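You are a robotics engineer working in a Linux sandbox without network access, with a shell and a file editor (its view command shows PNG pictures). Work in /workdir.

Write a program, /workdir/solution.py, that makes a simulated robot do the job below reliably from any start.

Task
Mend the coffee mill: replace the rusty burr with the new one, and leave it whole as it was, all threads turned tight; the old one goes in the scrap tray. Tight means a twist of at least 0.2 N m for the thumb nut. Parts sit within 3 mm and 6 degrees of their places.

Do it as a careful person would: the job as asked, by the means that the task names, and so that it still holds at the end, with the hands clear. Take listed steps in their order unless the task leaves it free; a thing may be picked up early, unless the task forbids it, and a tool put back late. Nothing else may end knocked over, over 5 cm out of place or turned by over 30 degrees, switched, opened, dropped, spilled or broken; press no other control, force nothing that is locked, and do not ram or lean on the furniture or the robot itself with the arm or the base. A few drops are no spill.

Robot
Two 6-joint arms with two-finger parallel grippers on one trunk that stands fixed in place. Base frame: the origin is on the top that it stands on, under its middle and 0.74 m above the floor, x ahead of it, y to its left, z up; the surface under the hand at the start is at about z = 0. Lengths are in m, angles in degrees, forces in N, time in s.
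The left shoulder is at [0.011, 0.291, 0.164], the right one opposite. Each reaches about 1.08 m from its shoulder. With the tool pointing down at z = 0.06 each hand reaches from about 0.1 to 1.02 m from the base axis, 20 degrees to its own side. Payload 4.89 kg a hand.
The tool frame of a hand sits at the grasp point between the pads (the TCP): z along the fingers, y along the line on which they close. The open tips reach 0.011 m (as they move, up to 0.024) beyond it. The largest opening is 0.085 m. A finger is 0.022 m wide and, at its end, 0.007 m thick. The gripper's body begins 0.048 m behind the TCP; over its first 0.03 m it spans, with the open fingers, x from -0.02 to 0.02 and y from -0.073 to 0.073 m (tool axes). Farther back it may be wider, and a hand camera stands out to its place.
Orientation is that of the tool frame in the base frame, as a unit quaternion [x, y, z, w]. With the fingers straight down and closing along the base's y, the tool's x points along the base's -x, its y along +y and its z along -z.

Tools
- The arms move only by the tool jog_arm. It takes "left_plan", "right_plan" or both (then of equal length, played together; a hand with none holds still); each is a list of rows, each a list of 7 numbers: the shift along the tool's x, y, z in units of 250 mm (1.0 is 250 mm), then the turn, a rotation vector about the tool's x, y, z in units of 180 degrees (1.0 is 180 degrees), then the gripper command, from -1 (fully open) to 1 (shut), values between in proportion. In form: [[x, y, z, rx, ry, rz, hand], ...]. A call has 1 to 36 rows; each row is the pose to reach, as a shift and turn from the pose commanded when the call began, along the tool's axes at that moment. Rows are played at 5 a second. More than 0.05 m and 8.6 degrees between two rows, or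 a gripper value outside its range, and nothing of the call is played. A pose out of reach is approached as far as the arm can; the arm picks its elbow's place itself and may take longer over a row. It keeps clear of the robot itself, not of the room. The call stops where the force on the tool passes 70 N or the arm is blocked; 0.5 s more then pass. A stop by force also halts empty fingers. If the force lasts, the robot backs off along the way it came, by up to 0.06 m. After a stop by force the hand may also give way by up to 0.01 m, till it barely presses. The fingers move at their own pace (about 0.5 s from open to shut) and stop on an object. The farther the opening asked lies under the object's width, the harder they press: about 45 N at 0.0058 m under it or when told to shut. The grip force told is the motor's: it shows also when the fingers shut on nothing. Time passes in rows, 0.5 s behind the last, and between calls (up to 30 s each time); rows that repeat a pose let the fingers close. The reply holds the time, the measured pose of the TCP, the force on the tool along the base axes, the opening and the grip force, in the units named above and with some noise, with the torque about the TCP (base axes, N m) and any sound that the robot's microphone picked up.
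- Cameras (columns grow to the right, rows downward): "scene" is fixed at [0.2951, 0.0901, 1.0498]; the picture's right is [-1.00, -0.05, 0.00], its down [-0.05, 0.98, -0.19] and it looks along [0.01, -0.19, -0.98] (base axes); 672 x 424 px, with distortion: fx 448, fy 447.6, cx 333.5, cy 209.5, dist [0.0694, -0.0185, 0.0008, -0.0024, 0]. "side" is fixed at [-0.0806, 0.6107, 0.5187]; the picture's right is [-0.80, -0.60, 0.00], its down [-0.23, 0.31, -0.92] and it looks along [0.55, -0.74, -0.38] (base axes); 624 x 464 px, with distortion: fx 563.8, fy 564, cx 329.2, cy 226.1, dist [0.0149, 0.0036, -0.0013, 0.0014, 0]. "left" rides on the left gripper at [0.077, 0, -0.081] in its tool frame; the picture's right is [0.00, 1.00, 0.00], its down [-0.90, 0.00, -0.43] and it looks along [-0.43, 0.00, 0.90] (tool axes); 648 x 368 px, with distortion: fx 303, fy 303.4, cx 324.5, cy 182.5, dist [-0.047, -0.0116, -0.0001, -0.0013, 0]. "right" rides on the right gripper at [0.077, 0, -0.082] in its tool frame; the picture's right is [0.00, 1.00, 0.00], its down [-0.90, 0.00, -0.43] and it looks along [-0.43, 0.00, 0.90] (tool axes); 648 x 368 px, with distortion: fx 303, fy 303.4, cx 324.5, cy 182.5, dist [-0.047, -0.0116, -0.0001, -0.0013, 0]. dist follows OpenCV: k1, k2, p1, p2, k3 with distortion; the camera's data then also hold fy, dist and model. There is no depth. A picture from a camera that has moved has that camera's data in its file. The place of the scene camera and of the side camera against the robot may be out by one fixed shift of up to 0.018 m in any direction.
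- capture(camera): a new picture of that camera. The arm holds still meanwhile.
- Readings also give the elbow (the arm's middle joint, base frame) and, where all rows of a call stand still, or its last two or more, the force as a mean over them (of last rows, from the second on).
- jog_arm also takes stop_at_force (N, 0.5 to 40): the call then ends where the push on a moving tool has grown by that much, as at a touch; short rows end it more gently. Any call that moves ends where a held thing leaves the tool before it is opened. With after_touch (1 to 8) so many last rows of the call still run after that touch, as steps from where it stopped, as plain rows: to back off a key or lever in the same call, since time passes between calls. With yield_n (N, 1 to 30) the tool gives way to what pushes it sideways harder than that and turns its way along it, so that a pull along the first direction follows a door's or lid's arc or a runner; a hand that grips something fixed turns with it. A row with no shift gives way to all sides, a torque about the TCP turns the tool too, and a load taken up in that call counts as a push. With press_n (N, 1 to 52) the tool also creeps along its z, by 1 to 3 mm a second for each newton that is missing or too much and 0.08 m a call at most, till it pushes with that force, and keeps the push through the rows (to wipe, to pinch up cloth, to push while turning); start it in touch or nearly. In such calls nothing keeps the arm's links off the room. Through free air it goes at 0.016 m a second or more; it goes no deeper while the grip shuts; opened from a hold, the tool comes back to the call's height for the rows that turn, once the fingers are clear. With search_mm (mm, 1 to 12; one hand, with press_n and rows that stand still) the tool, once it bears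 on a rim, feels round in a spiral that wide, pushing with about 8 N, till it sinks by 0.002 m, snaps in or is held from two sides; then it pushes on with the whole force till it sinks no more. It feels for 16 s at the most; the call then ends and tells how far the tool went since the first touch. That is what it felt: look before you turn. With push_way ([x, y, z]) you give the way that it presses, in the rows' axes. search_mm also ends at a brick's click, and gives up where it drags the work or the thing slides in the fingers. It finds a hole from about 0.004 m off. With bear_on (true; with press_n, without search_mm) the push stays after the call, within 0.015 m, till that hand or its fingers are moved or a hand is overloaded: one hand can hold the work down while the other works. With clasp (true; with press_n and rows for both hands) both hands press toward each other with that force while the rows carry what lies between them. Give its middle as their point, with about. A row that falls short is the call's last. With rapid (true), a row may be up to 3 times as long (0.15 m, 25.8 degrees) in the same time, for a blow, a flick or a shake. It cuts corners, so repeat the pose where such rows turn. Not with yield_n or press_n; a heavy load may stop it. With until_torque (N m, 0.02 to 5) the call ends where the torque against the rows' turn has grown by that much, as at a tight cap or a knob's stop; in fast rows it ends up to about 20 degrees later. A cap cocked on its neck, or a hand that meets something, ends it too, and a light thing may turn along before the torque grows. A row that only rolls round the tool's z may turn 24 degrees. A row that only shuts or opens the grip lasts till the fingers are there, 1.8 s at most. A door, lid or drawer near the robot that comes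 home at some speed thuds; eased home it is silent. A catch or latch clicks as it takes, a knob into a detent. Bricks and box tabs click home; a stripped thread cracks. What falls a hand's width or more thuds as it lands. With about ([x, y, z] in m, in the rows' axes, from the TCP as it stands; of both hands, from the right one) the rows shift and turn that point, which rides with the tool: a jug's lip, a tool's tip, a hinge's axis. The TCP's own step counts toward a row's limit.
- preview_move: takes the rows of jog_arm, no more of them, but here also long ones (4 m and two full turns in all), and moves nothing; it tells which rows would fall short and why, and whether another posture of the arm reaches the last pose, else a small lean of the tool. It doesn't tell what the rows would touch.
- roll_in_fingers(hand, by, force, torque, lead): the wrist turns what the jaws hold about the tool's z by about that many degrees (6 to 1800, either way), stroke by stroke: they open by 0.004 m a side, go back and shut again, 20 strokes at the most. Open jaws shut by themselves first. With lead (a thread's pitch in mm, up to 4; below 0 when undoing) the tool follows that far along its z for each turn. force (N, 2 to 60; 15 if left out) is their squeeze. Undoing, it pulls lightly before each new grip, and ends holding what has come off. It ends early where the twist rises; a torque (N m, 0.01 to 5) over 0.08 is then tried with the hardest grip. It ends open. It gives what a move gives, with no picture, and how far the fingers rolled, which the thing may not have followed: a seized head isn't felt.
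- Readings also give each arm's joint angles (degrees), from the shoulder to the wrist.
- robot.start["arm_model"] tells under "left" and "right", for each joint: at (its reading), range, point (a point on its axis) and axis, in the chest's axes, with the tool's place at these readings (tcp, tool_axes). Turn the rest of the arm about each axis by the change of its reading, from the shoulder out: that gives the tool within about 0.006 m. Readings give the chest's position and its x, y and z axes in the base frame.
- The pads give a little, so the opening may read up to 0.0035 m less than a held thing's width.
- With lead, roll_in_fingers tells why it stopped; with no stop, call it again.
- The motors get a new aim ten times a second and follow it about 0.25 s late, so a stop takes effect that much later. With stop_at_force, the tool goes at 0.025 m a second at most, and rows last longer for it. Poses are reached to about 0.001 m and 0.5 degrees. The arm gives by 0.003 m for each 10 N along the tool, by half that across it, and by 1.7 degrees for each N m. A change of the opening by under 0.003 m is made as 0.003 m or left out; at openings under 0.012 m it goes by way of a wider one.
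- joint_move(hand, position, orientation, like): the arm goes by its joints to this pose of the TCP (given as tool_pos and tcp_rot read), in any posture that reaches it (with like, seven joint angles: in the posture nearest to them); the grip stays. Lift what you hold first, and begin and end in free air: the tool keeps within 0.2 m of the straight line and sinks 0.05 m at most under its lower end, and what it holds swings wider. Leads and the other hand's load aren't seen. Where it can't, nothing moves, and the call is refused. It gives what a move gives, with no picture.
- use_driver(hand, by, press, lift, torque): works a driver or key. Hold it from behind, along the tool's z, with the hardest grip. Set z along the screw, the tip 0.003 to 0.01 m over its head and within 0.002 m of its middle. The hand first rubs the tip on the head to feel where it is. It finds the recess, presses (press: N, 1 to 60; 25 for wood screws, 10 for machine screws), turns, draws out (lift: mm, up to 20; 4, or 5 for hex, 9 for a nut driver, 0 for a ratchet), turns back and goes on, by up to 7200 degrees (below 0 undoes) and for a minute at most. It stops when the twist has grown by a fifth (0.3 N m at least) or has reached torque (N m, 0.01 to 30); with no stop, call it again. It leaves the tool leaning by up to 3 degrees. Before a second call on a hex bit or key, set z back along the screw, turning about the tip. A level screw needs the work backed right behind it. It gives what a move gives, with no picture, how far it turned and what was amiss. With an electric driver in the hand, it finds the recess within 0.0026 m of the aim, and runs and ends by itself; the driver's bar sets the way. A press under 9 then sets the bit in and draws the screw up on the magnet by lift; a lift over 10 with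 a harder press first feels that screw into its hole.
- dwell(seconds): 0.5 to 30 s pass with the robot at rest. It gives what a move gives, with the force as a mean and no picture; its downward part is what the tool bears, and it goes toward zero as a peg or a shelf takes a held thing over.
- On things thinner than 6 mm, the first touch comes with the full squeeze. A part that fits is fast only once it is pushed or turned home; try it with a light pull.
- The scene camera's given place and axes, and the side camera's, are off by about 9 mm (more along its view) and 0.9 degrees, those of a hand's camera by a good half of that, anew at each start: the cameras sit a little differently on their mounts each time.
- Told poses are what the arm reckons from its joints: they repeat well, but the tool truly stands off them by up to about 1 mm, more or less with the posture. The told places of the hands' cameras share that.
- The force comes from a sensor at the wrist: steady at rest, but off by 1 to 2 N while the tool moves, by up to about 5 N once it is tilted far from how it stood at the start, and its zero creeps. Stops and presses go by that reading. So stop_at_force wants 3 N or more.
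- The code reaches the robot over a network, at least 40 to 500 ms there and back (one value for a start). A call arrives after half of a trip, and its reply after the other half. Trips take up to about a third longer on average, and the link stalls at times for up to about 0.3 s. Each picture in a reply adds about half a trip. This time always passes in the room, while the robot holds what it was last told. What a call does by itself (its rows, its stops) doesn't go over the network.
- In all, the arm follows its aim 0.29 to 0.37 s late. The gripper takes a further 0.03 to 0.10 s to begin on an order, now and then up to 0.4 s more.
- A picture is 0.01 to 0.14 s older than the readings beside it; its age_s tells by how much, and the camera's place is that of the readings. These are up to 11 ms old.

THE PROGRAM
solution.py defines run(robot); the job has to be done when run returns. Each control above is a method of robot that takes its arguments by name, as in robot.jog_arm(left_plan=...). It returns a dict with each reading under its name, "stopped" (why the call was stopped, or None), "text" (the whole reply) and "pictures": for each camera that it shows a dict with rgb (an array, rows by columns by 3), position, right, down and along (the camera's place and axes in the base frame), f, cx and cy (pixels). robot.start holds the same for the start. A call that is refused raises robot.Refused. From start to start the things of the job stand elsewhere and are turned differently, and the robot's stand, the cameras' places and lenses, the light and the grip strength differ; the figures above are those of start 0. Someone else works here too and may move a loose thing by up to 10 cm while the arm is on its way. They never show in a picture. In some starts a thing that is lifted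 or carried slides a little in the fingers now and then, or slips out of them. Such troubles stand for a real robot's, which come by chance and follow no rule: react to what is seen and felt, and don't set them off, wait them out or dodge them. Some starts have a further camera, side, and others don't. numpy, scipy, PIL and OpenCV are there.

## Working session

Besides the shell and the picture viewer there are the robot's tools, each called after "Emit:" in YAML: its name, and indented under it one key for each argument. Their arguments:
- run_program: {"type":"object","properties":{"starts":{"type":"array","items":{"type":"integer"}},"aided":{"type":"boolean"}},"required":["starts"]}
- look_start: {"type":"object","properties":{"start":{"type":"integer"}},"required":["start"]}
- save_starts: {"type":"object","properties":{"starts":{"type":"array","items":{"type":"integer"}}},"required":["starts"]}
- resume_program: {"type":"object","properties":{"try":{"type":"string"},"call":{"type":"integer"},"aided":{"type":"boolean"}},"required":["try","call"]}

Start 0 reads:
time: 0.0
left_tool_pos: [0.4574, 0.1268, 0.3886]
left_tcp_rot: [0.001, 1.0, 0.0, 0.001]
left_wrist_force: [0.0, 0.0, 0.0]
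left_ft_torque: [0.0, 0.0, 0.0]
left_gripper_width: 0.0851
left_grasp_force: 0.0
left_joint angles: [20.7, -2.0, 0.0, 85.9, 84.1, 90.0, 20.6]
left_elbow: [0.0431, 0.419, 0.5892]
right_tool_pos: [0.5425, -0.318, 0.3787]
right_tcp_rot: [0.0, 1.0, 0.0, 0.0]
right_wrist_force: [0.0, 0.0, 0.0]
right_ft_torque: [0.0, 0.0, 0.0]
right_gripper_width: 0.0851
right_grasp_force: 0.1
right_joint angles: [-3.9, -2.2, 0.0, 87.5, 85.3, 90.0, -3.9]
right_elbow: [0.0441, -0.412, 0.5888]
chest position: [-0.0001, -0.0, 0.1641]
chest axes: [[1.0, 0.0004, 0.0], [-0.0004, 1.0, 0.0], [0.0, 0.0, 1.0]]
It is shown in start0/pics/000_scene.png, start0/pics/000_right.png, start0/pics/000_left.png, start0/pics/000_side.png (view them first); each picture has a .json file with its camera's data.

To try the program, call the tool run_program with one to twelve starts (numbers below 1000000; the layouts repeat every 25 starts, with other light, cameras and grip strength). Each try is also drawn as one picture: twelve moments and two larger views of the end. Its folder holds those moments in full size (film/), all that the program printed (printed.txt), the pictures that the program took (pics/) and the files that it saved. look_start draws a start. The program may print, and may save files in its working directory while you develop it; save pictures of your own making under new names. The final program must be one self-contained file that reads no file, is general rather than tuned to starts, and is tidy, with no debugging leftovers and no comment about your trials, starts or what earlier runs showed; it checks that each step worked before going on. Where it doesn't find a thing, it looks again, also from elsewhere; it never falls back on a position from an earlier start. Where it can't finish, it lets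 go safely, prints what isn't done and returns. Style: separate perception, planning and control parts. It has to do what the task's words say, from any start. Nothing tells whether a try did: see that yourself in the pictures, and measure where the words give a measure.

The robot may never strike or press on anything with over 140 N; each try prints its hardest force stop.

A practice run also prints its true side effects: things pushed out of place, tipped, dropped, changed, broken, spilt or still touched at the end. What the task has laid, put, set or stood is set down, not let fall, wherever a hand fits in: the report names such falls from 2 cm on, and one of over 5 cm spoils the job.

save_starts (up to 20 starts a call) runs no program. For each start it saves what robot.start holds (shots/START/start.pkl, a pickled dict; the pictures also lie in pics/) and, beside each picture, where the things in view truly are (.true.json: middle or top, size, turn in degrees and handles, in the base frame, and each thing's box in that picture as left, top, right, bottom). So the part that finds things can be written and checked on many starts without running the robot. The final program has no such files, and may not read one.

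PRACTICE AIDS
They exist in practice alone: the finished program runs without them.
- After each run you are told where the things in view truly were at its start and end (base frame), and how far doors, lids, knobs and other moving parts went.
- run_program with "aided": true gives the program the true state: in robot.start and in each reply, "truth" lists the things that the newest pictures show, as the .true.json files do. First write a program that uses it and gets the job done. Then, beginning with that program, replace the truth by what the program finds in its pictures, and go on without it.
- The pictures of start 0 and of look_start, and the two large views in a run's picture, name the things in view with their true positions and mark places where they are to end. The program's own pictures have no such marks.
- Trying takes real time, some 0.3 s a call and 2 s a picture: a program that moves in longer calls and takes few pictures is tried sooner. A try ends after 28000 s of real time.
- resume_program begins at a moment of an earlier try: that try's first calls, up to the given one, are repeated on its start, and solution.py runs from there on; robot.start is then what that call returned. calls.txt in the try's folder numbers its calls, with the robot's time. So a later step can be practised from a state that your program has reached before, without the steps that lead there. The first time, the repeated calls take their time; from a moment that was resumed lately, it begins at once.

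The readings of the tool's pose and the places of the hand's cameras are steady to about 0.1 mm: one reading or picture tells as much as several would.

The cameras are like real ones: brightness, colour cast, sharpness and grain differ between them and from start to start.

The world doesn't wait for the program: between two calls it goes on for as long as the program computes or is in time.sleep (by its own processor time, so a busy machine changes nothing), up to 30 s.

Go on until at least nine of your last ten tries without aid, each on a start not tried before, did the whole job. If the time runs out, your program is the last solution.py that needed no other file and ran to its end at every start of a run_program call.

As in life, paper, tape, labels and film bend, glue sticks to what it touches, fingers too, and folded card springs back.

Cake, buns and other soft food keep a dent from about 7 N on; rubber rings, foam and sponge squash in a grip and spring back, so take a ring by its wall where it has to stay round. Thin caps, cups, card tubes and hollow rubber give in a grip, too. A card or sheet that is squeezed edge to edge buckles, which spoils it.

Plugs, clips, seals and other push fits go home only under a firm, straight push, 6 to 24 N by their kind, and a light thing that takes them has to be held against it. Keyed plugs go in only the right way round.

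```bash
cd /workdir; ls -laR . | head -50; cat start0/pics/*.json; nproc; python3 -c "import cv2, scipy, numpy; print(cv2.__version__, scipy.__version__, numpy.__version__)"
```

```text
.:
total 16
drwxr-xr-x  4 agent agent 4096 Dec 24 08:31 .
drwxr-xr-x 22 root  root  4096 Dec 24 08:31 ..
drwxr-xr-x  2 agent agent 4096 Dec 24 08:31 pics
drwxr-xr-x  3 agent agent 4096 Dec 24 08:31 start0

./pics:
total 8
drwxr-xr-x 2 agent agent 4096 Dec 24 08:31 .
drwxr-xr-x 4 agent agent 4096 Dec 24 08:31 ..

./start0:
total 12
drwxr-xr-x 3 agent agent 4096 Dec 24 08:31 .
drwxr-xr-x 4 agent agent 4096 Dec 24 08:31 ..
drwxr-xr-x 2 agent agent 4096 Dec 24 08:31 pics

./start0/pics:
total 1564
drwxr-xr-x 2 agent agent   4096 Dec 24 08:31 .
drwxr-xr-x 3 agent agent   4096 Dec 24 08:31 ..
-rw-r--r-- 1 agent agent    276 Jan  1  1970 000_left.json
-rw-r--r-- 1 agent agent 352477 Jan  1  1970 000_left.png
-rw-r--r-- 1 agent agent    277 Jan  1  1970 000_right.json
-rw-r--r-- 1 agent agent 370634 Jan  1  1970 000_right.png
-rw-r--r-- 1 agent agent    277 Jan  1  1970 000_scene.json
-rw-r--r-- 1 agent agent 429374 Jan  1  1970 000_scene.png
-rw-r--r-- 1 agent agent    271 Jan  1  1970 000_side.json
-rw-r--r-- 1 agent agent 416201 Jan  1  1970 000_side.png
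{"position": [0.3796, 0.1278, 0.4703], "right": [0.0015, 1.0, 0.0001], "down": [0.9017, -0.0014, 0.4325], "along": [0.4325, -0.0006, -0.9017], "f": 303.0, "cx": 324.5, "cy": 182.5, "fy": 303.4, "dist": [-0.047, -0.0116, -0.0001, -0.0013, 0], "model": "radial", "age_s": 0.037}{"position": [0.4657, -0.3187, 0.4599], "right": [-0.0001, 1.0, 0.0014], "down": [0.9025, -0.0004, 0.4306], "along": [0.4306, 0.0013, -0.9025], "f": 303.0, "cx": 324.5, "cy": 182.5, "fy": 303.4, "dist": [-0.047, -0.0116, -0.0001, -0.0013, 0], "model": "radial", "age_s": 0.052}{"position": [0.2951, 0.0901, 1.0498], "right": [-0.9986, -0.0524, 0.0], "down": [-0.0514, 0.9797, -0.1938], "along": [0.0102, -0.1935, -0.981], "f": 448.0, "cx": 333.5, "cy": 209.5, "fy": 447.6, "dist": [0.0694, -0.0185, 0.0008, -0.0024, 0], "model": "radial", "age_s": 0.054}{"position": [-0.0806, 0.6107, 0.5187], "right": [-0.8, -0.6, 0.0], "down": [-0.229, 0.3054, -0.9243], "along": [0.5546, -0.7394, -0.3817], "f": 563.8, "cx": 329.2, "cy": 226.1, "fy": 564.0, "dist": [0.0149, 0.0036, -0.0013, 0.0014, 0], "model": "radial", "age_s": 0.045}2
4.12.0 1.16.1 2.3.5
```

View /workdir/start0/pics/000_scene.png

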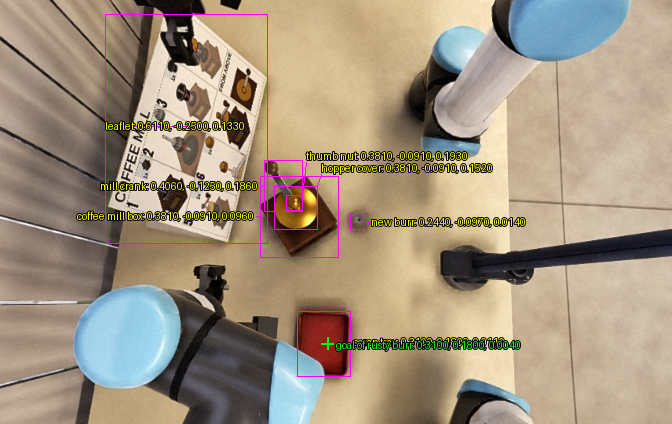

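View /workdir/start0/pics/000_right.png

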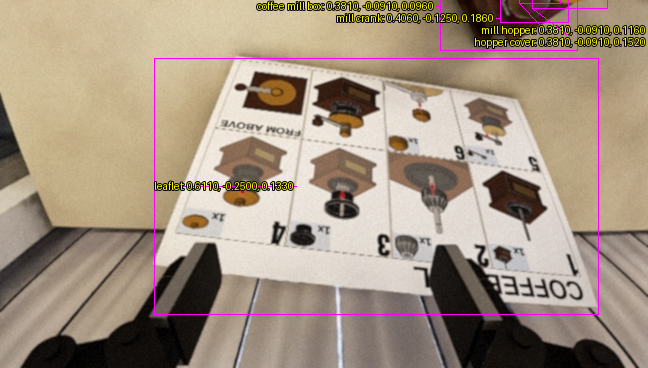

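View /workdir/start0/pics/000_left.png

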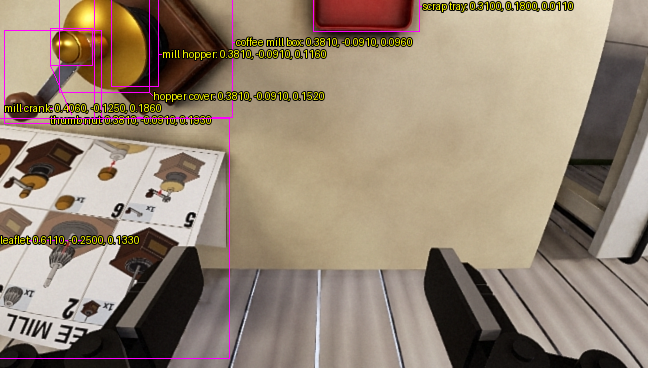

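View /workdir/start0/pics/000_side.png

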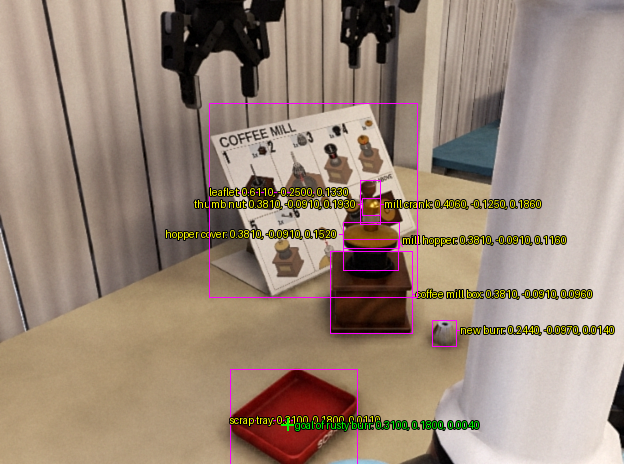

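Emit:
save_starts:
  starts: [0,1,2,3,4,5,6,7,8,9,10,11,12,13,14,15,16,17,18,19]

```text
shots/0: start.pkl, pics/000_scene.true.json, pics/000_right.true.json, pics/000_left.true.json, pics/000_side.true.json
shots/1: start.pkl, pics/000_scene.true.json, pics/000_right.true.json, pics/000_left.true.json, pics/000_side.true.json
shots/2: start.pkl, pics/000_scene.true.json, pics/000_right.true.json, pics/000_left.true.json, pics/000_side.true.json
shots/3: start.pkl, pics/000_scene.true.json, pics/000_right.true.json, pics/000_left.true.json, pics/000_side.true.json
shots/4: start.pkl, pics/000_scene.true.json, pics/000_right.true.json, pics/000_left.true.json, pics/000_side.true.json
shots/5: start.pkl, pics/000_scene.true.json, pics/000_right.true.json, pics/000_left.true.json, pics/000_side.true.json
shots/6: start.pkl, pics/000_scene.true.json, pics/000_right.true.json, pics/000_left.true.json, pics/000_side.true.json
shots/7: start.pkl, pics/000_scene.true.json, pics/000_right.true.json, pics/000_left.true.json, pics/000_side.true.json
shots/8: start.pkl, pics/000_scene.true.json, pics/000_right.true.json, pics/000_left.true.json, pics/000_side.true.json
shots/9: start.pkl, pics/000_scene.true.json, pics/000_right.true.json, pics/000_left.true.json, pics/000_side.true.json
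shots/10: start.pkl, pics/000_scene.true.json, pics/000_right.true.json, pics/000_left.true.json, pics/000_side.true.json
shots/11: start.pkl, pics/000_scene.true.json, pics/000_right.true.json, pics/000_left.true.json, pics/000_side.true.json
shots/12: start.pkl, pics/000_scene.true.json, pics/000_right.true.json, pics/000_left.true.json, pics/000_side.true.json
shots/13: start.pkl, pics/000_scene.true.json, pics/000_right.true.json, pics/000_left.true.json, pics/000_side.true.json
shots/14: start.pkl, pics/000_scene.true.json, pics/000_right.true.json, pics/000_left.true.json, pics/000_side.true.json
shots/15: start.pkl, pics/000_scene.true.json, pics/000_right.true.json, pics/000_left.true.json, pics/000_side.true.json
shots/16: start.pkl, pics/000_scene.true.json, pics/000_right.true.json, pics/000_left.true.json, pics/000_side.true.json
shots/17: start.pkl, pics/000_scene.true.json, pics/000_right.true.json, pics/000_left.true.json, pics/000_side.true.json
shots/18: start.pkl, pics/000_scene.true.json, pics/000_right.true.json, pics/000_left.true.json, pics/000_side.true.json
shots/19: start.pkl, pics/000_scene.true.json, pics/000_right.true.json, pics/000_left.true.json, pics/000_side.true.json
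```

```bash
cd /workdir; ls shots/0/pics; cat shots/0/pics/000_scene.true.json; echo; cat shots/0/pics/000_side.true.json; echo; python3 -c "
import pickle
d=pickle.load(open('shots/0/start.pkl','rb'))
for k,v in d.items():
    if k=='pictures':
        for c,p in v.items(): print(c,{a:(b if a!='rgb' else b.shape) for a,b in p.items()})
    else: print(k,':',v)
"
```

```text
000_left.json
000_left.png
000_left.true.json
000_right.json
000_right.png
000_right.true.json
000_scene.json
000_scene.png
000_scene.true.json
000_side.json
000_side.png
000_side.true.json
{"time_s": 0.0, "things": [{"name": "coffee mill box", "centre": [0.381, -0.091, 0.096], "size": [0.128, 0.128, 0.192], "yaw": -53.0, "tilt": 0, "foot_top_z": [0.0, 0.192], "box": [260, 176, 338, 257]}, {"name": "new burr", "centre": [0.244, -0.097, 0.014], "size": [0.037, 0.037, 0.028], "yaw": -157.0, "tilt": 0, "foot_top_z": [0.0, 0.028], "box": [350, 213, 367, 229]}, {"name": "mill hopper", "centre": [0.381, -0.091, 0.116], "size": [0.086, 0.086, 0.052], "yaw": -53.0, "tilt": 0, "foot_top_z": [0.09, 0.142]}, {"name": "hopper cover", "centre": [0.381, -0.091, 0.152], "size": [0.088, 0.088, 0.033], "yaw": -53.0, "tilt": 0, "foot_top_z": [0.135, 0.168], "box": [274, 186, 317, 229]}, {"name": "mill crank", "centre": [0.406, -0.125, 0.186], "size": [0.11, 0.027, 0.037], "yaw": -53.0, "tilt": 0, "foot_top_z": [0.168, 0.205], "box": [264, 160, 302, 211]}, {"name": "thumb nut", "centre": [0.381, -0.091, 0.193], "size": [0.028, 0.028, 0.022], "yaw": -53.0, "tilt": 0, "foot_top_z": [0.182, 0.204], "box": [286, 195, 302, 210]}, {"name": "scrap tray", "top": [0.31, 0.18, 0.004], "size": [0.12, 0.1], "yaw": -90.0}, {"name": "leaflet", "centre": [0.611, -0.25, 0.133], "size": [0.42, 0.193, 0.265], "yaw": -97.0, "tilt": 0,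 "foot_top_z": [0.0, 0.265], "box": [105, 14, 267, 243]}, {"name": "scrap tray", "centre": [0.31, 0.18, 0.011], "size": [0.13, 0.11, 0.022], "yaw": -90.0, "tilt": 0, "foot_top_z": [0.0, 0.022], "box": [297, 311, 350, 376]}]}
{"time_s": 0.0, "things": [{"name": "coffee mill box", "centre": [0.381, -0.091, 0.096], "size": [0.128, 0.128, 0.192], "yaw": -53.0, "tilt": 0, "foot_top_z": [0.0, 0.192], "box": [330, 251, 412, 333]}, {"name": "new burr", "centre": [0.244, -0.097, 0.014], "size": [0.037, 0.037, 0.028], "yaw": -157.0, "tilt": 0, "foot_top_z": [0.0, 0.028], "box": [432, 320, 456, 346]}, {"name": "mill hopper", "centre": [0.381, -0.091, 0.116], "size": [0.086, 0.086, 0.052], "yaw": -53.0, "tilt": 0, "foot_top_z": [0.09, 0.142], "box": [343, 239, 398, 270]}, {"name": "hopper cover", "centre": [0.381, -0.091, 0.152], "size": [0.088, 0.088, 0.033], "yaw": -53.0, "tilt": 0, "foot_top_z": [0.135, 0.168], "box": [343, 222, 399, 248]}, {"name": "mill crank", "centre": [0.406, -0.125, 0.186], "size": [0.11, 0.027, 0.037], "yaw": -53.0, "tilt": 0, "foot_top_z": [0.168, 0.205], "box": [360, 180, 380, 224]}, {"name": "thumb nut", "centre": [0.381, -0.091, 0.193], "size": [0.028, 0.028, 0.022], "yaw": -53.0, "tilt": 0, "foot_top_z": [0.182, 0.204], "box": [362, 198, 380, 215]}, {"name": "scrap tray", "top": [0.31, 0.18, 0.004], "size": [0.12, 0.1], "yaw": -90.0}, {"name": "leaflet", "centre": [0.611, -0.25, 0.133], "size": [0.42, 0.193, 0.265], "yaw": -97.0, "tilt": 0, "foot_top_z": [0.0, 0.265], "box": [209, 103, 417, 297]}, {"name": "scrap tray", "centre": [0.31, 0.18, 0.011], "size": [0.13, 0.11, 0.022], "yaw": -90.0, "tilt": 0, "foot_top_z": [0.0, 0.022], "box": [230, 369, 357, 468]}]}
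stopped : None
text : time: 0.0
left_tool_pos: [0.4574, 0.1268, 0.3886]
left_tcp_rot: [0.001, 1.0, 0.0, 0.001]
left_wrist_force: [0.0, 0.0, 0.0]
left_ft_torque: [0.0, 0.0, 0.0]
left_gripper_width: 0.0851
left_grasp_force: 0.0
left_joint angles: [20.7, -2.0, 0.0, 85.9, 84.1, 90.0, 20.6]
left_elbow: [0.0431, 0.419, 0.5892]
right_tool_pos: [0.5425, -0.318, 0.3787]
right_tcp_rot: [0.0, 1.0, 0.0, 0.0]
right_wrist_force: [0.0, 0.0, 0.0]
right_ft_torque: [0.0, 0.0, 0.0]
right_gripper_width: 0.0851
right_grasp_force: 0.1
right_joint angles: [-3.9, -2.2, 0.0, 87.5, 85.3, 90.0, -3.9]
right_elbow: [0.0441, -0.412, 0.5888]
chest position: [-0.0001, -0.0, 0.1641]
chest axes: [[1.0, 0.0004, 0.0], [-0.0004, 1.0, 0.0], [0.0, 0.0, 1.0]]
time : 0.0
left_tool_pos : [0.4574, 0.1268, 0.3886]
left_tcp_rot : [0.001, 1.0, 0.0, 0.001]
left_wrist_force : [0.0, 0.0, 0.0]
left_ft_torque : [0.0, 0.0, 0.0]
left_gripper_width : 0.0851
left_grasp_force : 0.0
left_joint angles : [20.7, -2.0, 0.0, 85.9, 84.1, 90.0, 20.6]
left_elbow : [0.0431, 0.419, 0.5892]
right_tool_pos : [0.5425, -0.318, 0.3787]
right_tcp_rot : [0.0, 1.0, 0.0, 0.0]
right_wrist_force : [0.0, 0.0, 0.0]
right_ft_torque : [0.0, 0.0, 0.0]
right_gripper_width : 0.0851
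right_grasp_force : 0.1
right_joint angles : [-3.9, -2.2, 0.0, 87.5, 85.3, 90.0, -3.9]
right_elbow : [0.0441, -0.412, 0.5888]
chest position : [-0.0001, -0.0, 0.1641]
chest axes : [[1.0, 0.0004, 0.0], [-0.0004, 1.0, 0.0], [0.0, 0.0, 1.0]]
scene {'position': array([0.2951, 0.0901, 1.0498]), 'right': array([-0.9986, -0.0524,  0.    ]), 'down': array([-0.0514,  0.9797, -0.1938]), 'along': array([ 0.0102, -0.1935, -0.981 ]), 'f': 448.0, 'cx': 333.5, 'cy': 209.5, 'fy': 447.6, 'dist': array([ 0.0694, -0.0185,  0.0008, -0.0024,  0.    ]), 'model': 'radial', 'age_s': 0.054, 'rgb': (424, 672, 3)}
right {'position': array([ 0.4657, -0.3187,  0.4599]), 'right': array([-1.0e-04,  1.0e+00,  1.4e-03]), 'down': array([ 9.025e-01, -4.000e-04,  4.306e-01]), 'along': array([ 0.4306,  0.0013, -0.9025]), 'f': 303.0, 'cx': 324.5, 'cy': 182.5, 'fy': 303.4, 'dist': array([-0.047 , -0.0116, -0.0001, -0.0013,  0.    ]), 'model': 'radial', 'age_s': 0.052, 'rgb': (368, 648, 3)}
left {'position': array([0.3796, 0.1278, 0.4703]), 'right': array([1.5e-03, 1.0e+00, 1.0e-04]), 'down': array([ 0.9017, -0.0014,  0.4325]), 'along': array([ 4.325e-01, -6.000e-04, -9.017e-01]), 'f': 303.0, 'cx': 324.5, 'cy': 182.5, 'fy': 303.4, 'dist': array([-0.047 , -0.0116, -0.0001, -0.0013,  0.    ]), 'model': 'radial', 'age_s': 0.037, 'rgb': (368, 648, 3)}
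side {'position': array([-0.0806,  0.6107,  0.5187]), 'right': array([-0.8, -0.6,  0. ]), 'down': array([-0.229 ,  0.3054, -0.9243]), 'along': array([ 0.5546, -0.7394, -0.3817]), 'f': 563.8, 'cx': 329.2, 'cy': 226.1, 'fy': 564.0, 'dist': array([ 0.0149,  0.0036, -0.0013,  0.0014,  0.    ]), 'model': 'radial', 'age_s': 0.045, 'rgb': (464, 624, 3)}
arm_model : {'left': {'at': [20.71, -2.0, 0.0, 85.93, 84.06, 90.0, 20.59], 'range': [[-170.0, 170.0], [-95.0, 112.0], [0.0, 0.0], [2.0, 164.0], [-66.0, 273.0], [-170.0, 170.0], [-175.0, 175.0]], 'point': [[0.06, 0.42, 0.0], [0.0112, 0.2909, 0.0], [0.0112, 0.2909, 0.0], [0.0436, 0.4187, 0.4248], [0.4082, 0.2809, 0.4662], [0.3633, 0.1621, 0.4662], [0.4571, 0.1266, 0.3664]], 'axis': [[0.0, 0.0, -1.0], [0.3537, 0.9354, 0.0], [0.0, 0.0, 0.0], [0.3537, 0.9354, 0.0], [-0.3537, -0.9354, 0.0], [0.9354, -0.3537, 0.0022], [-0.0021, 0.0008, 1.0]], 'slides': [False, False, False, False, False, False, False], 'tcp': [0.4574, 0.1265, 0.2244], 'tool_axes': [[-1.0, 0.0021, -0.0021], [0.0021, 1.0, -0.0007], [0.0021, -0.0008, -1.0]]}, 'right': {'at': [-3.89, -2.19, 0.0, 87.49, 85.32, 89.99, -3.89], 'range': [[-170.0, 170.0], [-95.0, 112.0], [0.0, 0.0], [2.0, 164.0], [-66.0, 273.0], [-170.0, 170.0], [-175.0, 175.0]], 'point': [[0.06, -0.42, 0.0], [0.0694, -0.2823, 0.0], [0.0694, -0.2823, 0.0], [0.0442, -0.4119, 0.4247], [0.434, -0.4384, 0.4569], [0.4426, -0.3117, 0.4569], [0.5424, -0.3185, 0.3569]], 'axis': [[0.0, 0.0, 1.0], [0.0678, 0.9977, 0.0], [0.0, 0.0, 0.0], [0.0678, 0.9977, 0.0], [-0.0678, -0.9977, 0.0], [-0.9977, 0.0678, -0.0003], [0.0003, 0.0002, -1.0]], 'slides': [False, False, False, False, False, False, False], 'tcp': [0.5425, -0.3184, 0.2148], 'tool_axes': [[-1.0, 0.0, -0.0003], [0.0, 1.0, 0.0002], [0.0003, 0.0002, -1.0]]}}
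```

```bash
cd /workdir; python3 -c "
import pickle,json,glob
for s in range(20):
    d=pickle.load(open(f'shots/{s}/start.pkl','rb'))
    T={}
    for f in glob.glob(f'shots/{s}/pics/*.true.json'):
        for t in json.load(open(f))['things']:
            if 'centre' in t: T[t['name']]=t
    print(s, list(d['pictures']), d['left_tool_pos'], d['right_tool_pos'], d['chest position'], d['pictures']['scene']['position'], d['pictures']['scene']['along'])
    for n,t in sorted(T.items()): print('    ',n,t['centre'],t['size'],t['yaw'],t['foot_top_z'])
"
python3 -c "
from PIL import Image
for k,rng in enumerate([range(0,6),range(6,12),range(12,18)]):
  W=Image.new('RGB',(672*2,424*3))
  for i,s in enumerate(rng):
    im=Image.open(f'/workdir/shots/{s}/pics/000_scene.png'); print(im.size)
    W.paste(im,((i%2)*672,(i//2)*424))
  W.save(f'/tmp/m{k}.png')
"
```

```text
0 ['scene', 'right', 'left', 'side'] [0.4574, 0.1268, 0.3886] [0.5425, -0.318, 0.3787] [-0.0001, -0.0, 0.1641] [0.2951 0.0901 1.0498] [ 0.0102 -0.1935 -0.981 ]
     coffee mill box [0.381, -0.091, 0.096] [0.128, 0.128, 0.192] -53.0 [0.0, 0.192]
     hopper cover [0.381, -0.091, 0.152] [0.088, 0.088, 0.033] -53.0 [0.135, 0.168]
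     leaflet [0.611, -0.25, 0.133] [0.42, 0.193, 0.265] -97.0 [0.0, 0.265]
     mill crank [0.406, -0.125, 0.186] [0.11, 0.027, 0.037] -53.0 [0.168, 0.205]
     mill hopper [0.381, -0.091, 0.116] [0.086, 0.086, 0.052] -53.0 [0.09, 0.142]
     new burr [0.244, -0.097, 0.014] [0.037, 0.037, 0.028] -157.0 [0.0, 0.028]
     scrap tray [0.31, 0.18, 0.011] [0.13, 0.11, 0.022] -90.0 [0.0, 0.022]
     thumb nut [0.381, -0.091, 0.193] [0.028, 0.028, 0.022] -53.0 [0.182, 0.204]
1 ['scene', 'right', 'left', 'side'] [0.4709, 0.061, 0.4121] [0.4578, -0.4382, 0.3623] [-0.0001, 0.0002, 0.1641] [-0.187   0.3161  1.1983] [ 0.4497 -0.3657 -0.8149]
     coffee mill box [0.386, -0.182, 0.096] [0.128, 0.128, 0.192] -52.0 [0.0, 0.192]
     hopper cover [0.386, -0.182, 0.152] [0.088, 0.088, 0.033] -52.0 [0.135, 0.168]
     leaflet [0.687, -0.252, 0.133] [0.42, 0.193, 0.265] -84.0 [0.0, 0.265]
     mill crank [0.412, -0.215, 0.186] [0.11, 0.027, 0.037] -52.0 [0.168, 0.205]
     mill hopper [0.386, -0.182, 0.116] [0.086, 0.086, 0.052] -52.0 [0.09, 0.142]
     new burr [0.336, -0.321, 0.014] [0.037, 0.037, 0.028] 129.0 [0.0, 0.028]
     scrap tray [0.36, 0.13, 0.011] [0.13, 0.11, 0.022] -90.0 [0.0, 0.022]
     thumb nut [0.386, -0.182, 0.193] [0.028, 0.028, 0.022] -52.0 [0.182, 0.204]
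2 ['scene', 'right', 'left', 'side'] [0.4607, 0.1146, 0.4268] [0.5444, -0.2707, 0.3789] [-0.0, -0.0001, 0.1639] [-0.0851  0.0114  0.8157] [ 0.4369  0.0667 -0.897 ]
     coffee mill box [0.316, -0.086, 0.096] [0.128, 0.128, 0.192] -110.0 [0.0, 0.192]
     hopper cover [0.316, -0.086, 0.152] [0.088, 0.088, 0.033] -110.0 [0.135, 0.168]
     leaflet [0.538, -0.214, 0.133] [0.42, 0.193, 0.265] -83.0 [0.0, 0.265]
     mill crank [0.301, -0.125, 0.186] [0.11, 0.027, 0.037] -110.0 [0.168, 0.205]
     mill hopper [0.316, -0.086, 0.116] [0.086, 0.086, 0.052] -110.0 [0.09, 0.142]
     new burr [0.214, -0.231, 0.014] [0.037, 0.037, 0.028] 68.0 [0.0, 0.028]
     thumb nut [0.316, -0.086, 0.193] [0.028, 0.028, 0.022] -110.0 [0.182, 0.204]
3 ['scene', 'right', 'left', 'side'] [0.3821, -0.0711, 0.3785] [0.2612, -0.2871, 0.3821] [0.0, -0.0001, 0.1641] [-0.3942  0.3258  1.1507] [ 0.4172 -0.4099 -0.8111]
     coffee mill box [0.173, -0.205, 0.096] [0.128, 0.128, 0.192] -83.0 [0.0, 0.192]
     hopper cover [0.173, -0.205, 0.152] [0.088, 0.088, 0.033] -83.0 [0.135, 0.168]
     leaflet [0.429, -0.11, 0.133] [0.42, 0.193, 0.265] -73.0 [0.0, 0.265]
     mill crank [0.178, -0.247, 0.186] [0.11, 0.027, 0.037] -83.0 [0.168, 0.205]
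     mill hopper [0.173, -0.205, 0.116] [0.086, 0.086, 0.052] -83.0 [0.09, 0.142]
     new burr [0.17, -0.333, 0.014] [0.037, 0.037, 0.028] -76.0 [0.0, 0.028]
     thumb nut [0.173, -0.205, 0.193] [0.028, 0.028, 0.022] -83.0 [0.182, 0.204]
4 ['scene', 'right', 'left', 'side'] [0.4746, 0.0124, 0.4303] [0.3098, -0.3584, 0.427] [0.0001, -0.0, 0.1641] [-0.4351  0.737   1.4666] [ 0.4012 -0.5041 -0.7648]
     coffee mill box [0.189, -0.14, 0.096] [0.128, 0.128, 0.192] -94.0 [0.0, 0.192]
     hopper cover [0.189, -0.14, 0.152] [0.088, 0.088, 0.033] -94.0 [0.135, 0.168]
     leaflet [0.549, -0.251, 0.133] [0.42, 0.193, 0.265] -92.0 [0.0, 0.265]
     mill crank [0.186, -0.182, 0.186] [0.11, 0.027, 0.037] -94.0 [0.168, 0.205]
     mill hopper [0.189, -0.14, 0.116] [0.086, 0.086, 0.052] -94.0 [0.09, 0.142]
     new burr [0.332, -0.251, 0.014] [0.037, 0.037, 0.028] -90.0 [0.0, 0.028]
     thumb nut [0.189, -0.14, 0.193] [0.028, 0.028, 0.022] -94.0 [0.182, 0.204]
5 ['scene', 'right', 'left', 'side'] [0.447, 0.1602, 0.4367] [0.451, -0.1487, 0.4006] [0.0002, 0.0002, 0.164] [0.009  0.3287 0.856 ] [ 0.3963 -0.4188 -0.8171]
     coffee mill box [0.377, -0.014, 0.096] [0.128, 0.128, 0.192] -94.0 [0.0, 0.192]
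     hopper cover [0.377, -0.014, 0.152] [0.088, 0.088, 0.033] -94.0 [0.135, 0.168]
     leaflet [0.661, -0.068, 0.133] [0.42, 0.193, 0.265] -86.0 [0.0, 0.265]
     mill crank [0.374, -0.056, 0.186] [0.11, 0.027, 0.037] -94.0 [0.168, 0.205]
     mill hopper [0.377, -0.014, 0.116] [0.086, 0.086, 0.052] -94.0 [0.09, 0.142]
     new burr [0.272, -0.3, 0.014] [0.037, 0.037, 0.028] 130.0 [0.0, 0.028]
     thumb nut [0.377, -0.014, 0.193] [0.028, 0.028, 0.022] -94.0 [0.182, 0.204]
6 ['scene', 'right', 'left', 'side'] [0.4745, 0.003, 0.4248] [0.5283, -0.4213, 0.3985] [0.0001, -0.0001, 0.1639] [ 0.2251 -0.1419  1.1001] [ 0.0819  0.0188 -0.9965]
     coffee mill box [0.29, -0.137, 0.096] [0.128, 0.128, 0.192] -119.0 [0.0, 0.192]
     hopper cover [0.29, -0.137, 0.152] [0.088, 0.088, 0.033] -119.0 [0.135, 0.168]
     leaflet [0.526, -0.069, 0.133] [0.42, 0.193, 0.265] -81.0 [0.0, 0.265]
     mill crank [0.27, -0.174, 0.186] [0.11, 0.027, 0.037] -119.0 [0.168, 0.205]
     mill hopper [0.29, -0.137, 0.116] [0.086, 0.086, 0.052] -119.0 [0.09, 0.142]
     new burr [0.192, -0.359, 0.014] [0.037, 0.037, 0.028] 125.0 [0.0, 0.028]
     thumb nut [0.29, -0.137, 0.193] [0.028, 0.028, 0.022] -119.0 [0.182, 0.204]
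7 ['scene', 'right', 'left', 'side'] [0.4597, 0.1191, 0.4064] [0.5596, -0.2302, 0.3487] [0.0001, -0.0001, 0.1641] [ 0.2301 -0.4432  0.8736] [ 0.0569  0.5778 -0.8142]
     coffee mill box [0.363, -0.077, 0.096] [0.128, 0.128, 0.192] -92.0 [0.0, 0.192]
     hopper cover [0.363, -0.077, 0.152] [0.088, 0.088, 0.033] -92.0 [0.135, 0.168]
     leaflet [0.588, -0.08, 0.133] [0.42, 0.193, 0.265] -94.0 [0.0, 0.265]
     mill crank [0.362, -0.119, 0.186] [0.11, 0.027, 0.037] -92.0 [0.168, 0.205]
     mill hopper [0.363, -0.077, 0.116] [0.086, 0.086, 0.052] -92.0 [0.09, 0.142]
     new burr [0.233, -0.155, 0.014] [0.037, 0.037, 0.028] 2.0 [0.0, 0.028]
     thumb nut [0.363, -0.077, 0.193] [0.028, 0.028, 0.022] -92.0 [0.182, 0.204]
8 ['scene', 'right', 'left', 'side'] [0.4748, -0.0064, 0.4109] [0.2286, -0.3142, 0.4329] [-0.0001, 0.0001, 0.1638] [ 0.0114 -0.926   1.0397] [ 0.2131  0.6513 -0.7283]
     coffee mill box [0.239, -0.248, 0.096] [0.128, 0.128, 0.192] -93.0 [0.0, 0.192]
     hopper cover [0.239, -0.248, 0.152] [0.088, 0.088, 0.033] -93.0 [0.135, 0.168]
     leaflet [0.52, -0.146, 0.133] [0.42, 0.193, 0.265] -73.0 [0.0, 0.265]
     mill crank [0.237, -0.289, 0.186] [0.11, 0.027, 0.037] -93.0 [0.168, 0.205]
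     mill hopper [0.239, -0.248, 0.116] [0.086, 0.086, 0.052] -93.0 [0.09, 0.142]
     new burr [0.198, -0.4, 0.014] [0.037, 0.037, 0.028] -76.0 [0.0, 0.028]
     thumb nut [0.239, -0.248, 0.193] [0.028, 0.028, 0.022] -93.0 [0.182, 0.204]
9 ['scene', 'right', 'left', 'side'] [0.4482, 0.157, 0.4185] [0.4946, -0.2658, 0.3836] [0.0001, 0.0001, 0.164] [0.0574 0.179  0.9703] [ 0.3081 -0.1915 -0.9319]
     coffee mill box [0.388, -0.038, 0.096] [0.128, 0.128, 0.192] -98.0 [0.0, 0.192]
     hopper cover [0.388, -0.038, 0.152] [0.088, 0.088, 0.033] -98.0 [0.135, 0.168]
     leaflet [0.632, -0.115, 0.133] [0.42, 0.193, 0.265] -99.0 [0.0, 0.265]
     mill crank [0.383, -0.08, 0.186] [0.11, 0.027, 0.037] -98.0 [0.168, 0.205]
     mill hopper [0.388, -0.038, 0.116] [0.086, 0.086, 0.052] -98.0 [0.09, 0.142]
     new burr [0.273, -0.163, 0.014] [0.037, 0.037, 0.028] 156.0 [0.0, 0.028]
     scrap tray [0.31, 0.23, 0.011] [0.13, 0.11, 0.022] -90.0 [0.0, 0.022]
     thumb nut [0.388, -0.038, 0.193] [0.028, 0.028, 0.022] -98.0 [0.182, 0.204]
10 ['scene', 'right', 'left', 'side'] [0.4698, 0.0648, 0.4456] [0.4902, -0.3635, 0.3606] [-0.0002, -0.0001, 0.164] [-0.284  -0.0497  1.4024] [ 0.3906  0.026  -0.9202]
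     coffee mill box [0.184, -0.124, 0.096] [0.128, 0.128, 0.192] -53.0 [0.0, 0.192]
     hopper cover [0.184, -0.124, 0.152] [0.088, 0.088, 0.033] -53.0 [0.135, 0.168]
     leaflet [0.545, 0.06, 0.133] [0.42, 0.193, 0.265] -97.0 [0.0, 0.265]
     mill crank [0.209, -0.157, 0.186] [0.11, 0.027, 0.037] -53.0 [0.168, 0.205]
     mill hopper [0.184, -0.124, 0.116] [0.086, 0.086, 0.052] -53.0 [0.09, 0.142]
     new burr [0.264, 0.097, 0.014] [0.037, 0.037, 0.028] 113.0 [0.0, 0.028]
     thumb nut [0.184, -0.124, 0.193] [0.028, 0.028, 0.022] -53.0 [0.182, 0.204]
11 ['scene', 'right', 'left', 'side'] [0.4745, -0.0159, 0.4519] [0.385, -0.4084, 0.4448] [0.0001, -0.0002, 0.1639] [0.5279 1.1348 1.2692] [-0.1798 -0.7179 -0.6725]
     coffee mill box [0.2, -0.182, 0.096] [0.128, 0.128, 0.192] -77.0 [0.0, 0.192]
     hopper cover [0.2, -0.182, 0.152] [0.088, 0.088, 0.033] -77.0 [0.135, 0.168]
     leaflet [0.48, -0.18, 0.133] [0.42, 0.193, 0.265] -81.0 [0.0, 0.265]
     mill crank [0.21, -0.222, 0.186] [0.11, 0.027, 0.037] -77.0 [0.168, 0.205]
     mill hopper [0.2, -0.182, 0.116] [0.086, 0.086, 0.052] -77.0 [0.09, 0.142]
     new burr [0.217, -0.347, 0.014] [0.037, 0.037, 0.028] -151.0 [0.0, 0.028]
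     thumb nut [0.2, -0.182, 0.193] [0.028, 0.028, 0.022] -77.0 [0.182, 0.204]
12 ['scene', 'right', 'left', 'side'] [0.4649, 0.0969, 0.4157] [0.5548, -0.448, 0.352] [-0.0002, 0.0, 0.164] [-0.0418 -0.9645  0.9542] [ 0.417   0.6448 -0.6406]
     coffee mill box [0.436, -0.132, 0.096] [0.128, 0.128, 0.192] -42.0 [0.0, 0.192]
     hopper cover [0.436, -0.132, 0.152] [0.088, 0.088, 0.033] -42.0 [0.135, 0.168]
     leaflet [0.685, -0.226, 0.133] [0.42, 0.193, 0.265] -81.0 [0.0, 0.265]
     mill crank [0.467, -0.16, 0.186] [0.11, 0.027, 0.037] -42.0 [0.168, 0.205]
     mill hopper [0.436, -0.132, 0.116] [0.086, 0.086, 0.052] -42.0 [0.09, 0.142]
     new burr [0.254, -0.343, 0.014] [0.037, 0.037, 0.028] -52.0 [0.0, 0.028]
     scrap tray [0.36, 0.18, 0.011] [0.13, 0.11, 0.022] -90.0 [0.0, 0.022]
     thumb nut [0.436, -0.132, 0.193] [0.028, 0.028, 0.022] -42.0 [0.182, 0.204]
13 ['scene', 'right', 'left', 'side'] [0.4549, 0.1355, 0.4129] [0.5713, -0.4159, 0.3492] [0.0, -0.0001, 0.164] [-0.4891 -0.7003  1.0544] [ 0.6124  0.4842 -0.625 ]
     coffee mill box [0.146, -0.064, 0.096] [0.128, 0.128, 0.192] -87.0 [0.0, 0.192]
     hopper cover [0.146, -0.064, 0.152] [0.088, 0.088, 0.033] -87.0 [0.135, 0.168]
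     leaflet [0.458, -0.254, 0.133] [0.42, 0.193, 0.265] -94.0 [0.0, 0.265]
     mill crank [0.148, -0.106, 0.186] [0.11, 0.027, 0.037] -87.0 [0.168, 0.205]
     mill hopper [0.146, -0.064, 0.116] [0.086, 0.086, 0.052] -87.0 [0.09, 0.142]
     new burr [0.303, -0.325, 0.014] [0.037, 0.037, 0.028] 66.0 [0.0, 0.028]
     thumb nut [0.146, -0.064, 0.193] [0.028, 0.028, 0.022] -87.0 [0.182, 0.204]
14 ['scene', 'right', 'left', 'side'] [0.5558, 0.0716, 0.3564] [0.4343, -0.356, 0.4163] [-0.0001, 0.0, 0.1639] [ 0.1538 -0.6928  0.703 ] [ 0.1953  0.6919 -0.6951]
     coffee mill box [0.264, -0.112, 0.096] [0.128, 0.128, 0.192] -100.0 [0.0, 0.192]
     hopper cover [0.264, -0.112, 0.152] [0.088, 0.088, 0.033] -100.0 [0.135, 0.168]
     leaflet [0.561, -0.102, 0.133] [0.42, 0.193, 0.265] -78.0 [0.0, 0.265]
     mill crank [0.257, -0.153, 0.186] [0.11, 0.027, 0.037] -100.0 [0.168, 0.205]
     mill hopper [0.264, -0.112, 0.116] [0.086, 0.086, 0.052] -100.0 [0.09, 0.142]
     new burr [0.246, -0.295, 0.014] [0.037, 0.037, 0.028] -154.0 [0.0, 0.028]
     scrap tray [0.31, 0.13, 0.011] [0.13, 0.11, 0.022] -90.0 [0.0, 0.022]
     thumb nut [0.264, -0.112, 0.193] [0.028, 0.028, 0.022] -100.0 [0.182, 0.204]
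15 ['scene', 'right', 'left', 'side'] [0.5216, 0.2071, 0.3679] [0.4394, -0.18, 0.4463] [0.0, -0.0001, 0.1639] [ 0.0611 -0.7027  0.7957] [ 0.3876  0.5754 -0.7202]
     coffee mill box [0.241, -0.047, 0.096] [0.128, 0.128, 0.192] -93.0 [0.0, 0.192]
     hopper cover [0.241, -0.047, 0.152] [0.088, 0.088, 0.033] -93.0 [0.135, 0.168]
     leaflet [0.694, -0.194, 0.133] [0.42, 0.193, 0.265] -85.0 [0.0, 0.265]
     mill crank [0.239, -0.089, 0.186] [0.11, 0.027, 0.037] -93.0 [0.168, 0.205]
     mill hopper [0.241, -0.047, 0.116] [0.086, 0.086, 0.052] -93.0 [0.09, 0.142]
     new burr [0.344, -0.399, 0.014] [0.037, 0.037, 0.028] 130.0 [0.0, 0.028]
     scrap tray [0.36, 0.23, 0.011] [0.13, 0.11, 0.022] -90.0 [0.0, 0.022]
     thumb nut [0.241, -0.047, 0.193] [0.028, 0.028, 0.022] -93.0 [0.182, 0.204]
16 ['scene', 'right', 'left', 'side'] [0.4717, 0.052, 0.4161] [0.4304, -0.498, 0.426] [-0.0001, -0.0, 0.1639] [-0.0356  0.2764  0.8818] [ 0.4463 -0.5334 -0.7185]
     coffee mill box [0.348, -0.181, 0.096] [0.128, 0.128, 0.192] -125.0 [0.0, 0.192]
     hopper cover [0.348, -0.181, 0.152] [0.088, 0.088, 0.033] -125.0 [0.135, 0.168]
     leaflet [0.594, -0.194, 0.133] [0.42, 0.193, 0.265] -94.0 [0.0, 0.265]
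     mill crank [0.324, -0.215, 0.186] [0.11, 0.027, 0.037] -125.0 [0.168, 0.205]
     mill hopper [0.348, -0.181, 0.116] [0.086, 0.086, 0.052] -125.0 [0.09, 0.142]
     new burr [0.29, -0.31, 0.014] [0.037, 0.037, 0.028] 83.0 [0.0, 0.028]
     scrap tray [0.31, 0.13, 0.011] [0.13, 0.11, 0.022] -90.0 [0.0, 0.022]
     thumb nut [0.348, -0.181, 0.193] [0.028, 0.028, 0.022] -125.0 [0.182, 0.204]
17 ['scene', 'right', 'left', 'side'] [0.5173, 0.2167, 0.3848] [0.4898, -0.273, 0.3557] [-0.0002, 0.0001, 0.164] [0.1716 0.6549 1.1839] [ 0.0216 -0.5442 -0.8387]
     coffee mill box [0.252, -0.063, 0.096] [0.128, 0.128, 0.192] -151.0 [0.0, 0.192]
     hopper cover [0.252, -0.063, 0.152] [0.088, 0.088, 0.033] -151.0 [0.135, 0.168]
     leaflet [0.505, -0.174, 0.133] [0.42, 0.193, 0.265] -80.0 [0.0, 0.265]
     mill crank [0.216, -0.083, 0.186] [0.11, 0.027, 0.037] -151.0 [0.168, 0.205]
     mill hopper [0.252, -0.063, 0.116] [0.086, 0.086, 0.052] -151.0 [0.09, 0.142]
     new burr [0.205, -0.402, 0.014] [0.037, 0.037, 0.028] -124.0 [0.0, 0.028]
     thumb nut [0.252, -0.063, 0.193] [0.028, 0.028, 0.022] -151.0 [0.182, 0.204]
18 ['scene', 'right', 'left', 'side'] [0.5573, -0.0654, 0.3628] [0.4572, -0.5205, 0.3548] [-0.0, -0.0001, 0.1638] [0.2952 0.0717 1.108 ] [-0.0439 -0.1574 -0.9866]
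     coffee mill box [0.284, -0.235, 0.096] [0.128, 0.128, 0.192] -109.0 [0.0, 0.192]
     hopper cover [0.284, -0.235, 0.152] [0.088, 0.088, 0.033] -109.0 [0.135, 0.168]
     leaflet [0.55, -0.196, 0.133] [0.42, 0.193, 0.265] -95.0 [0.0, 0.265]
     mill crank [0.27, -0.275, 0.186] [0.11, 0.027, 0.037] -109.0 [0.168, 0.205]
     mill hopper [0.284, -0.235, 0.116] [0.086, 0.086, 0.052] -109.0 [0.09, 0.142]
     new burr [0.074, -0.094, 0.014] [0.037, 0.037, 0.028] -67.0 [0.0, 0.028]
     thumb nut [0.284, -0.235, 0.193] [0.028, 0.028, 0.022] -109.0 [0.182, 0.204]
19 ['scene', 'right', 'left', 'side'] [0.4728, 0.0478, 0.4479] [0.5121, -0.4511, 0.4378] [0.0001, 0.0, 0.1638] [-0.4792  0.6127  0.9821] [ 0.5974 -0.5531 -0.5807]
     coffee mill box [0.301, -0.127, 0.096] [0.128, 0.128, 0.192] -61.0 [0.0, 0.192]
     hopper cover [0.301, -0.127, 0.152] [0.088, 0.088, 0.033] -61.0 [0.135, 0.168]
     leaflet [0.537, -0.006, 0.133] [0.42, 0.193, 0.265] -84.0 [0.0, 0.265]
     mill crank [0.322, -0.164, 0.186] [0.11, 0.027, 0.037] -61.0 [0.168, 0.205]
     mill hopper [0.301, -0.127, 0.116] [0.086, 0.086, 0.052] -61.0 [0.09, 0.142]
     new burr [0.138, -0.1, 0.014] [0.037, 0.037, 0.028] 127.0 [0.0, 0.028]
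     thumb nut [0.301, -0.127, 0.193] [0.028, 0.028, 0.022] -61.0 [0.182, 0.204]
(672, 424)
(672, 424)
(672, 424)
(672, 424)
(672, 424)
(672, 424)
(672, 424)
(672, 424)
(672, 424)
(672, 424)
(672, 424)
(672, 424)
(672, 424)
(672, 424)
(672, 424)
(672, 424)
(672, 424)
(672, 424)
```

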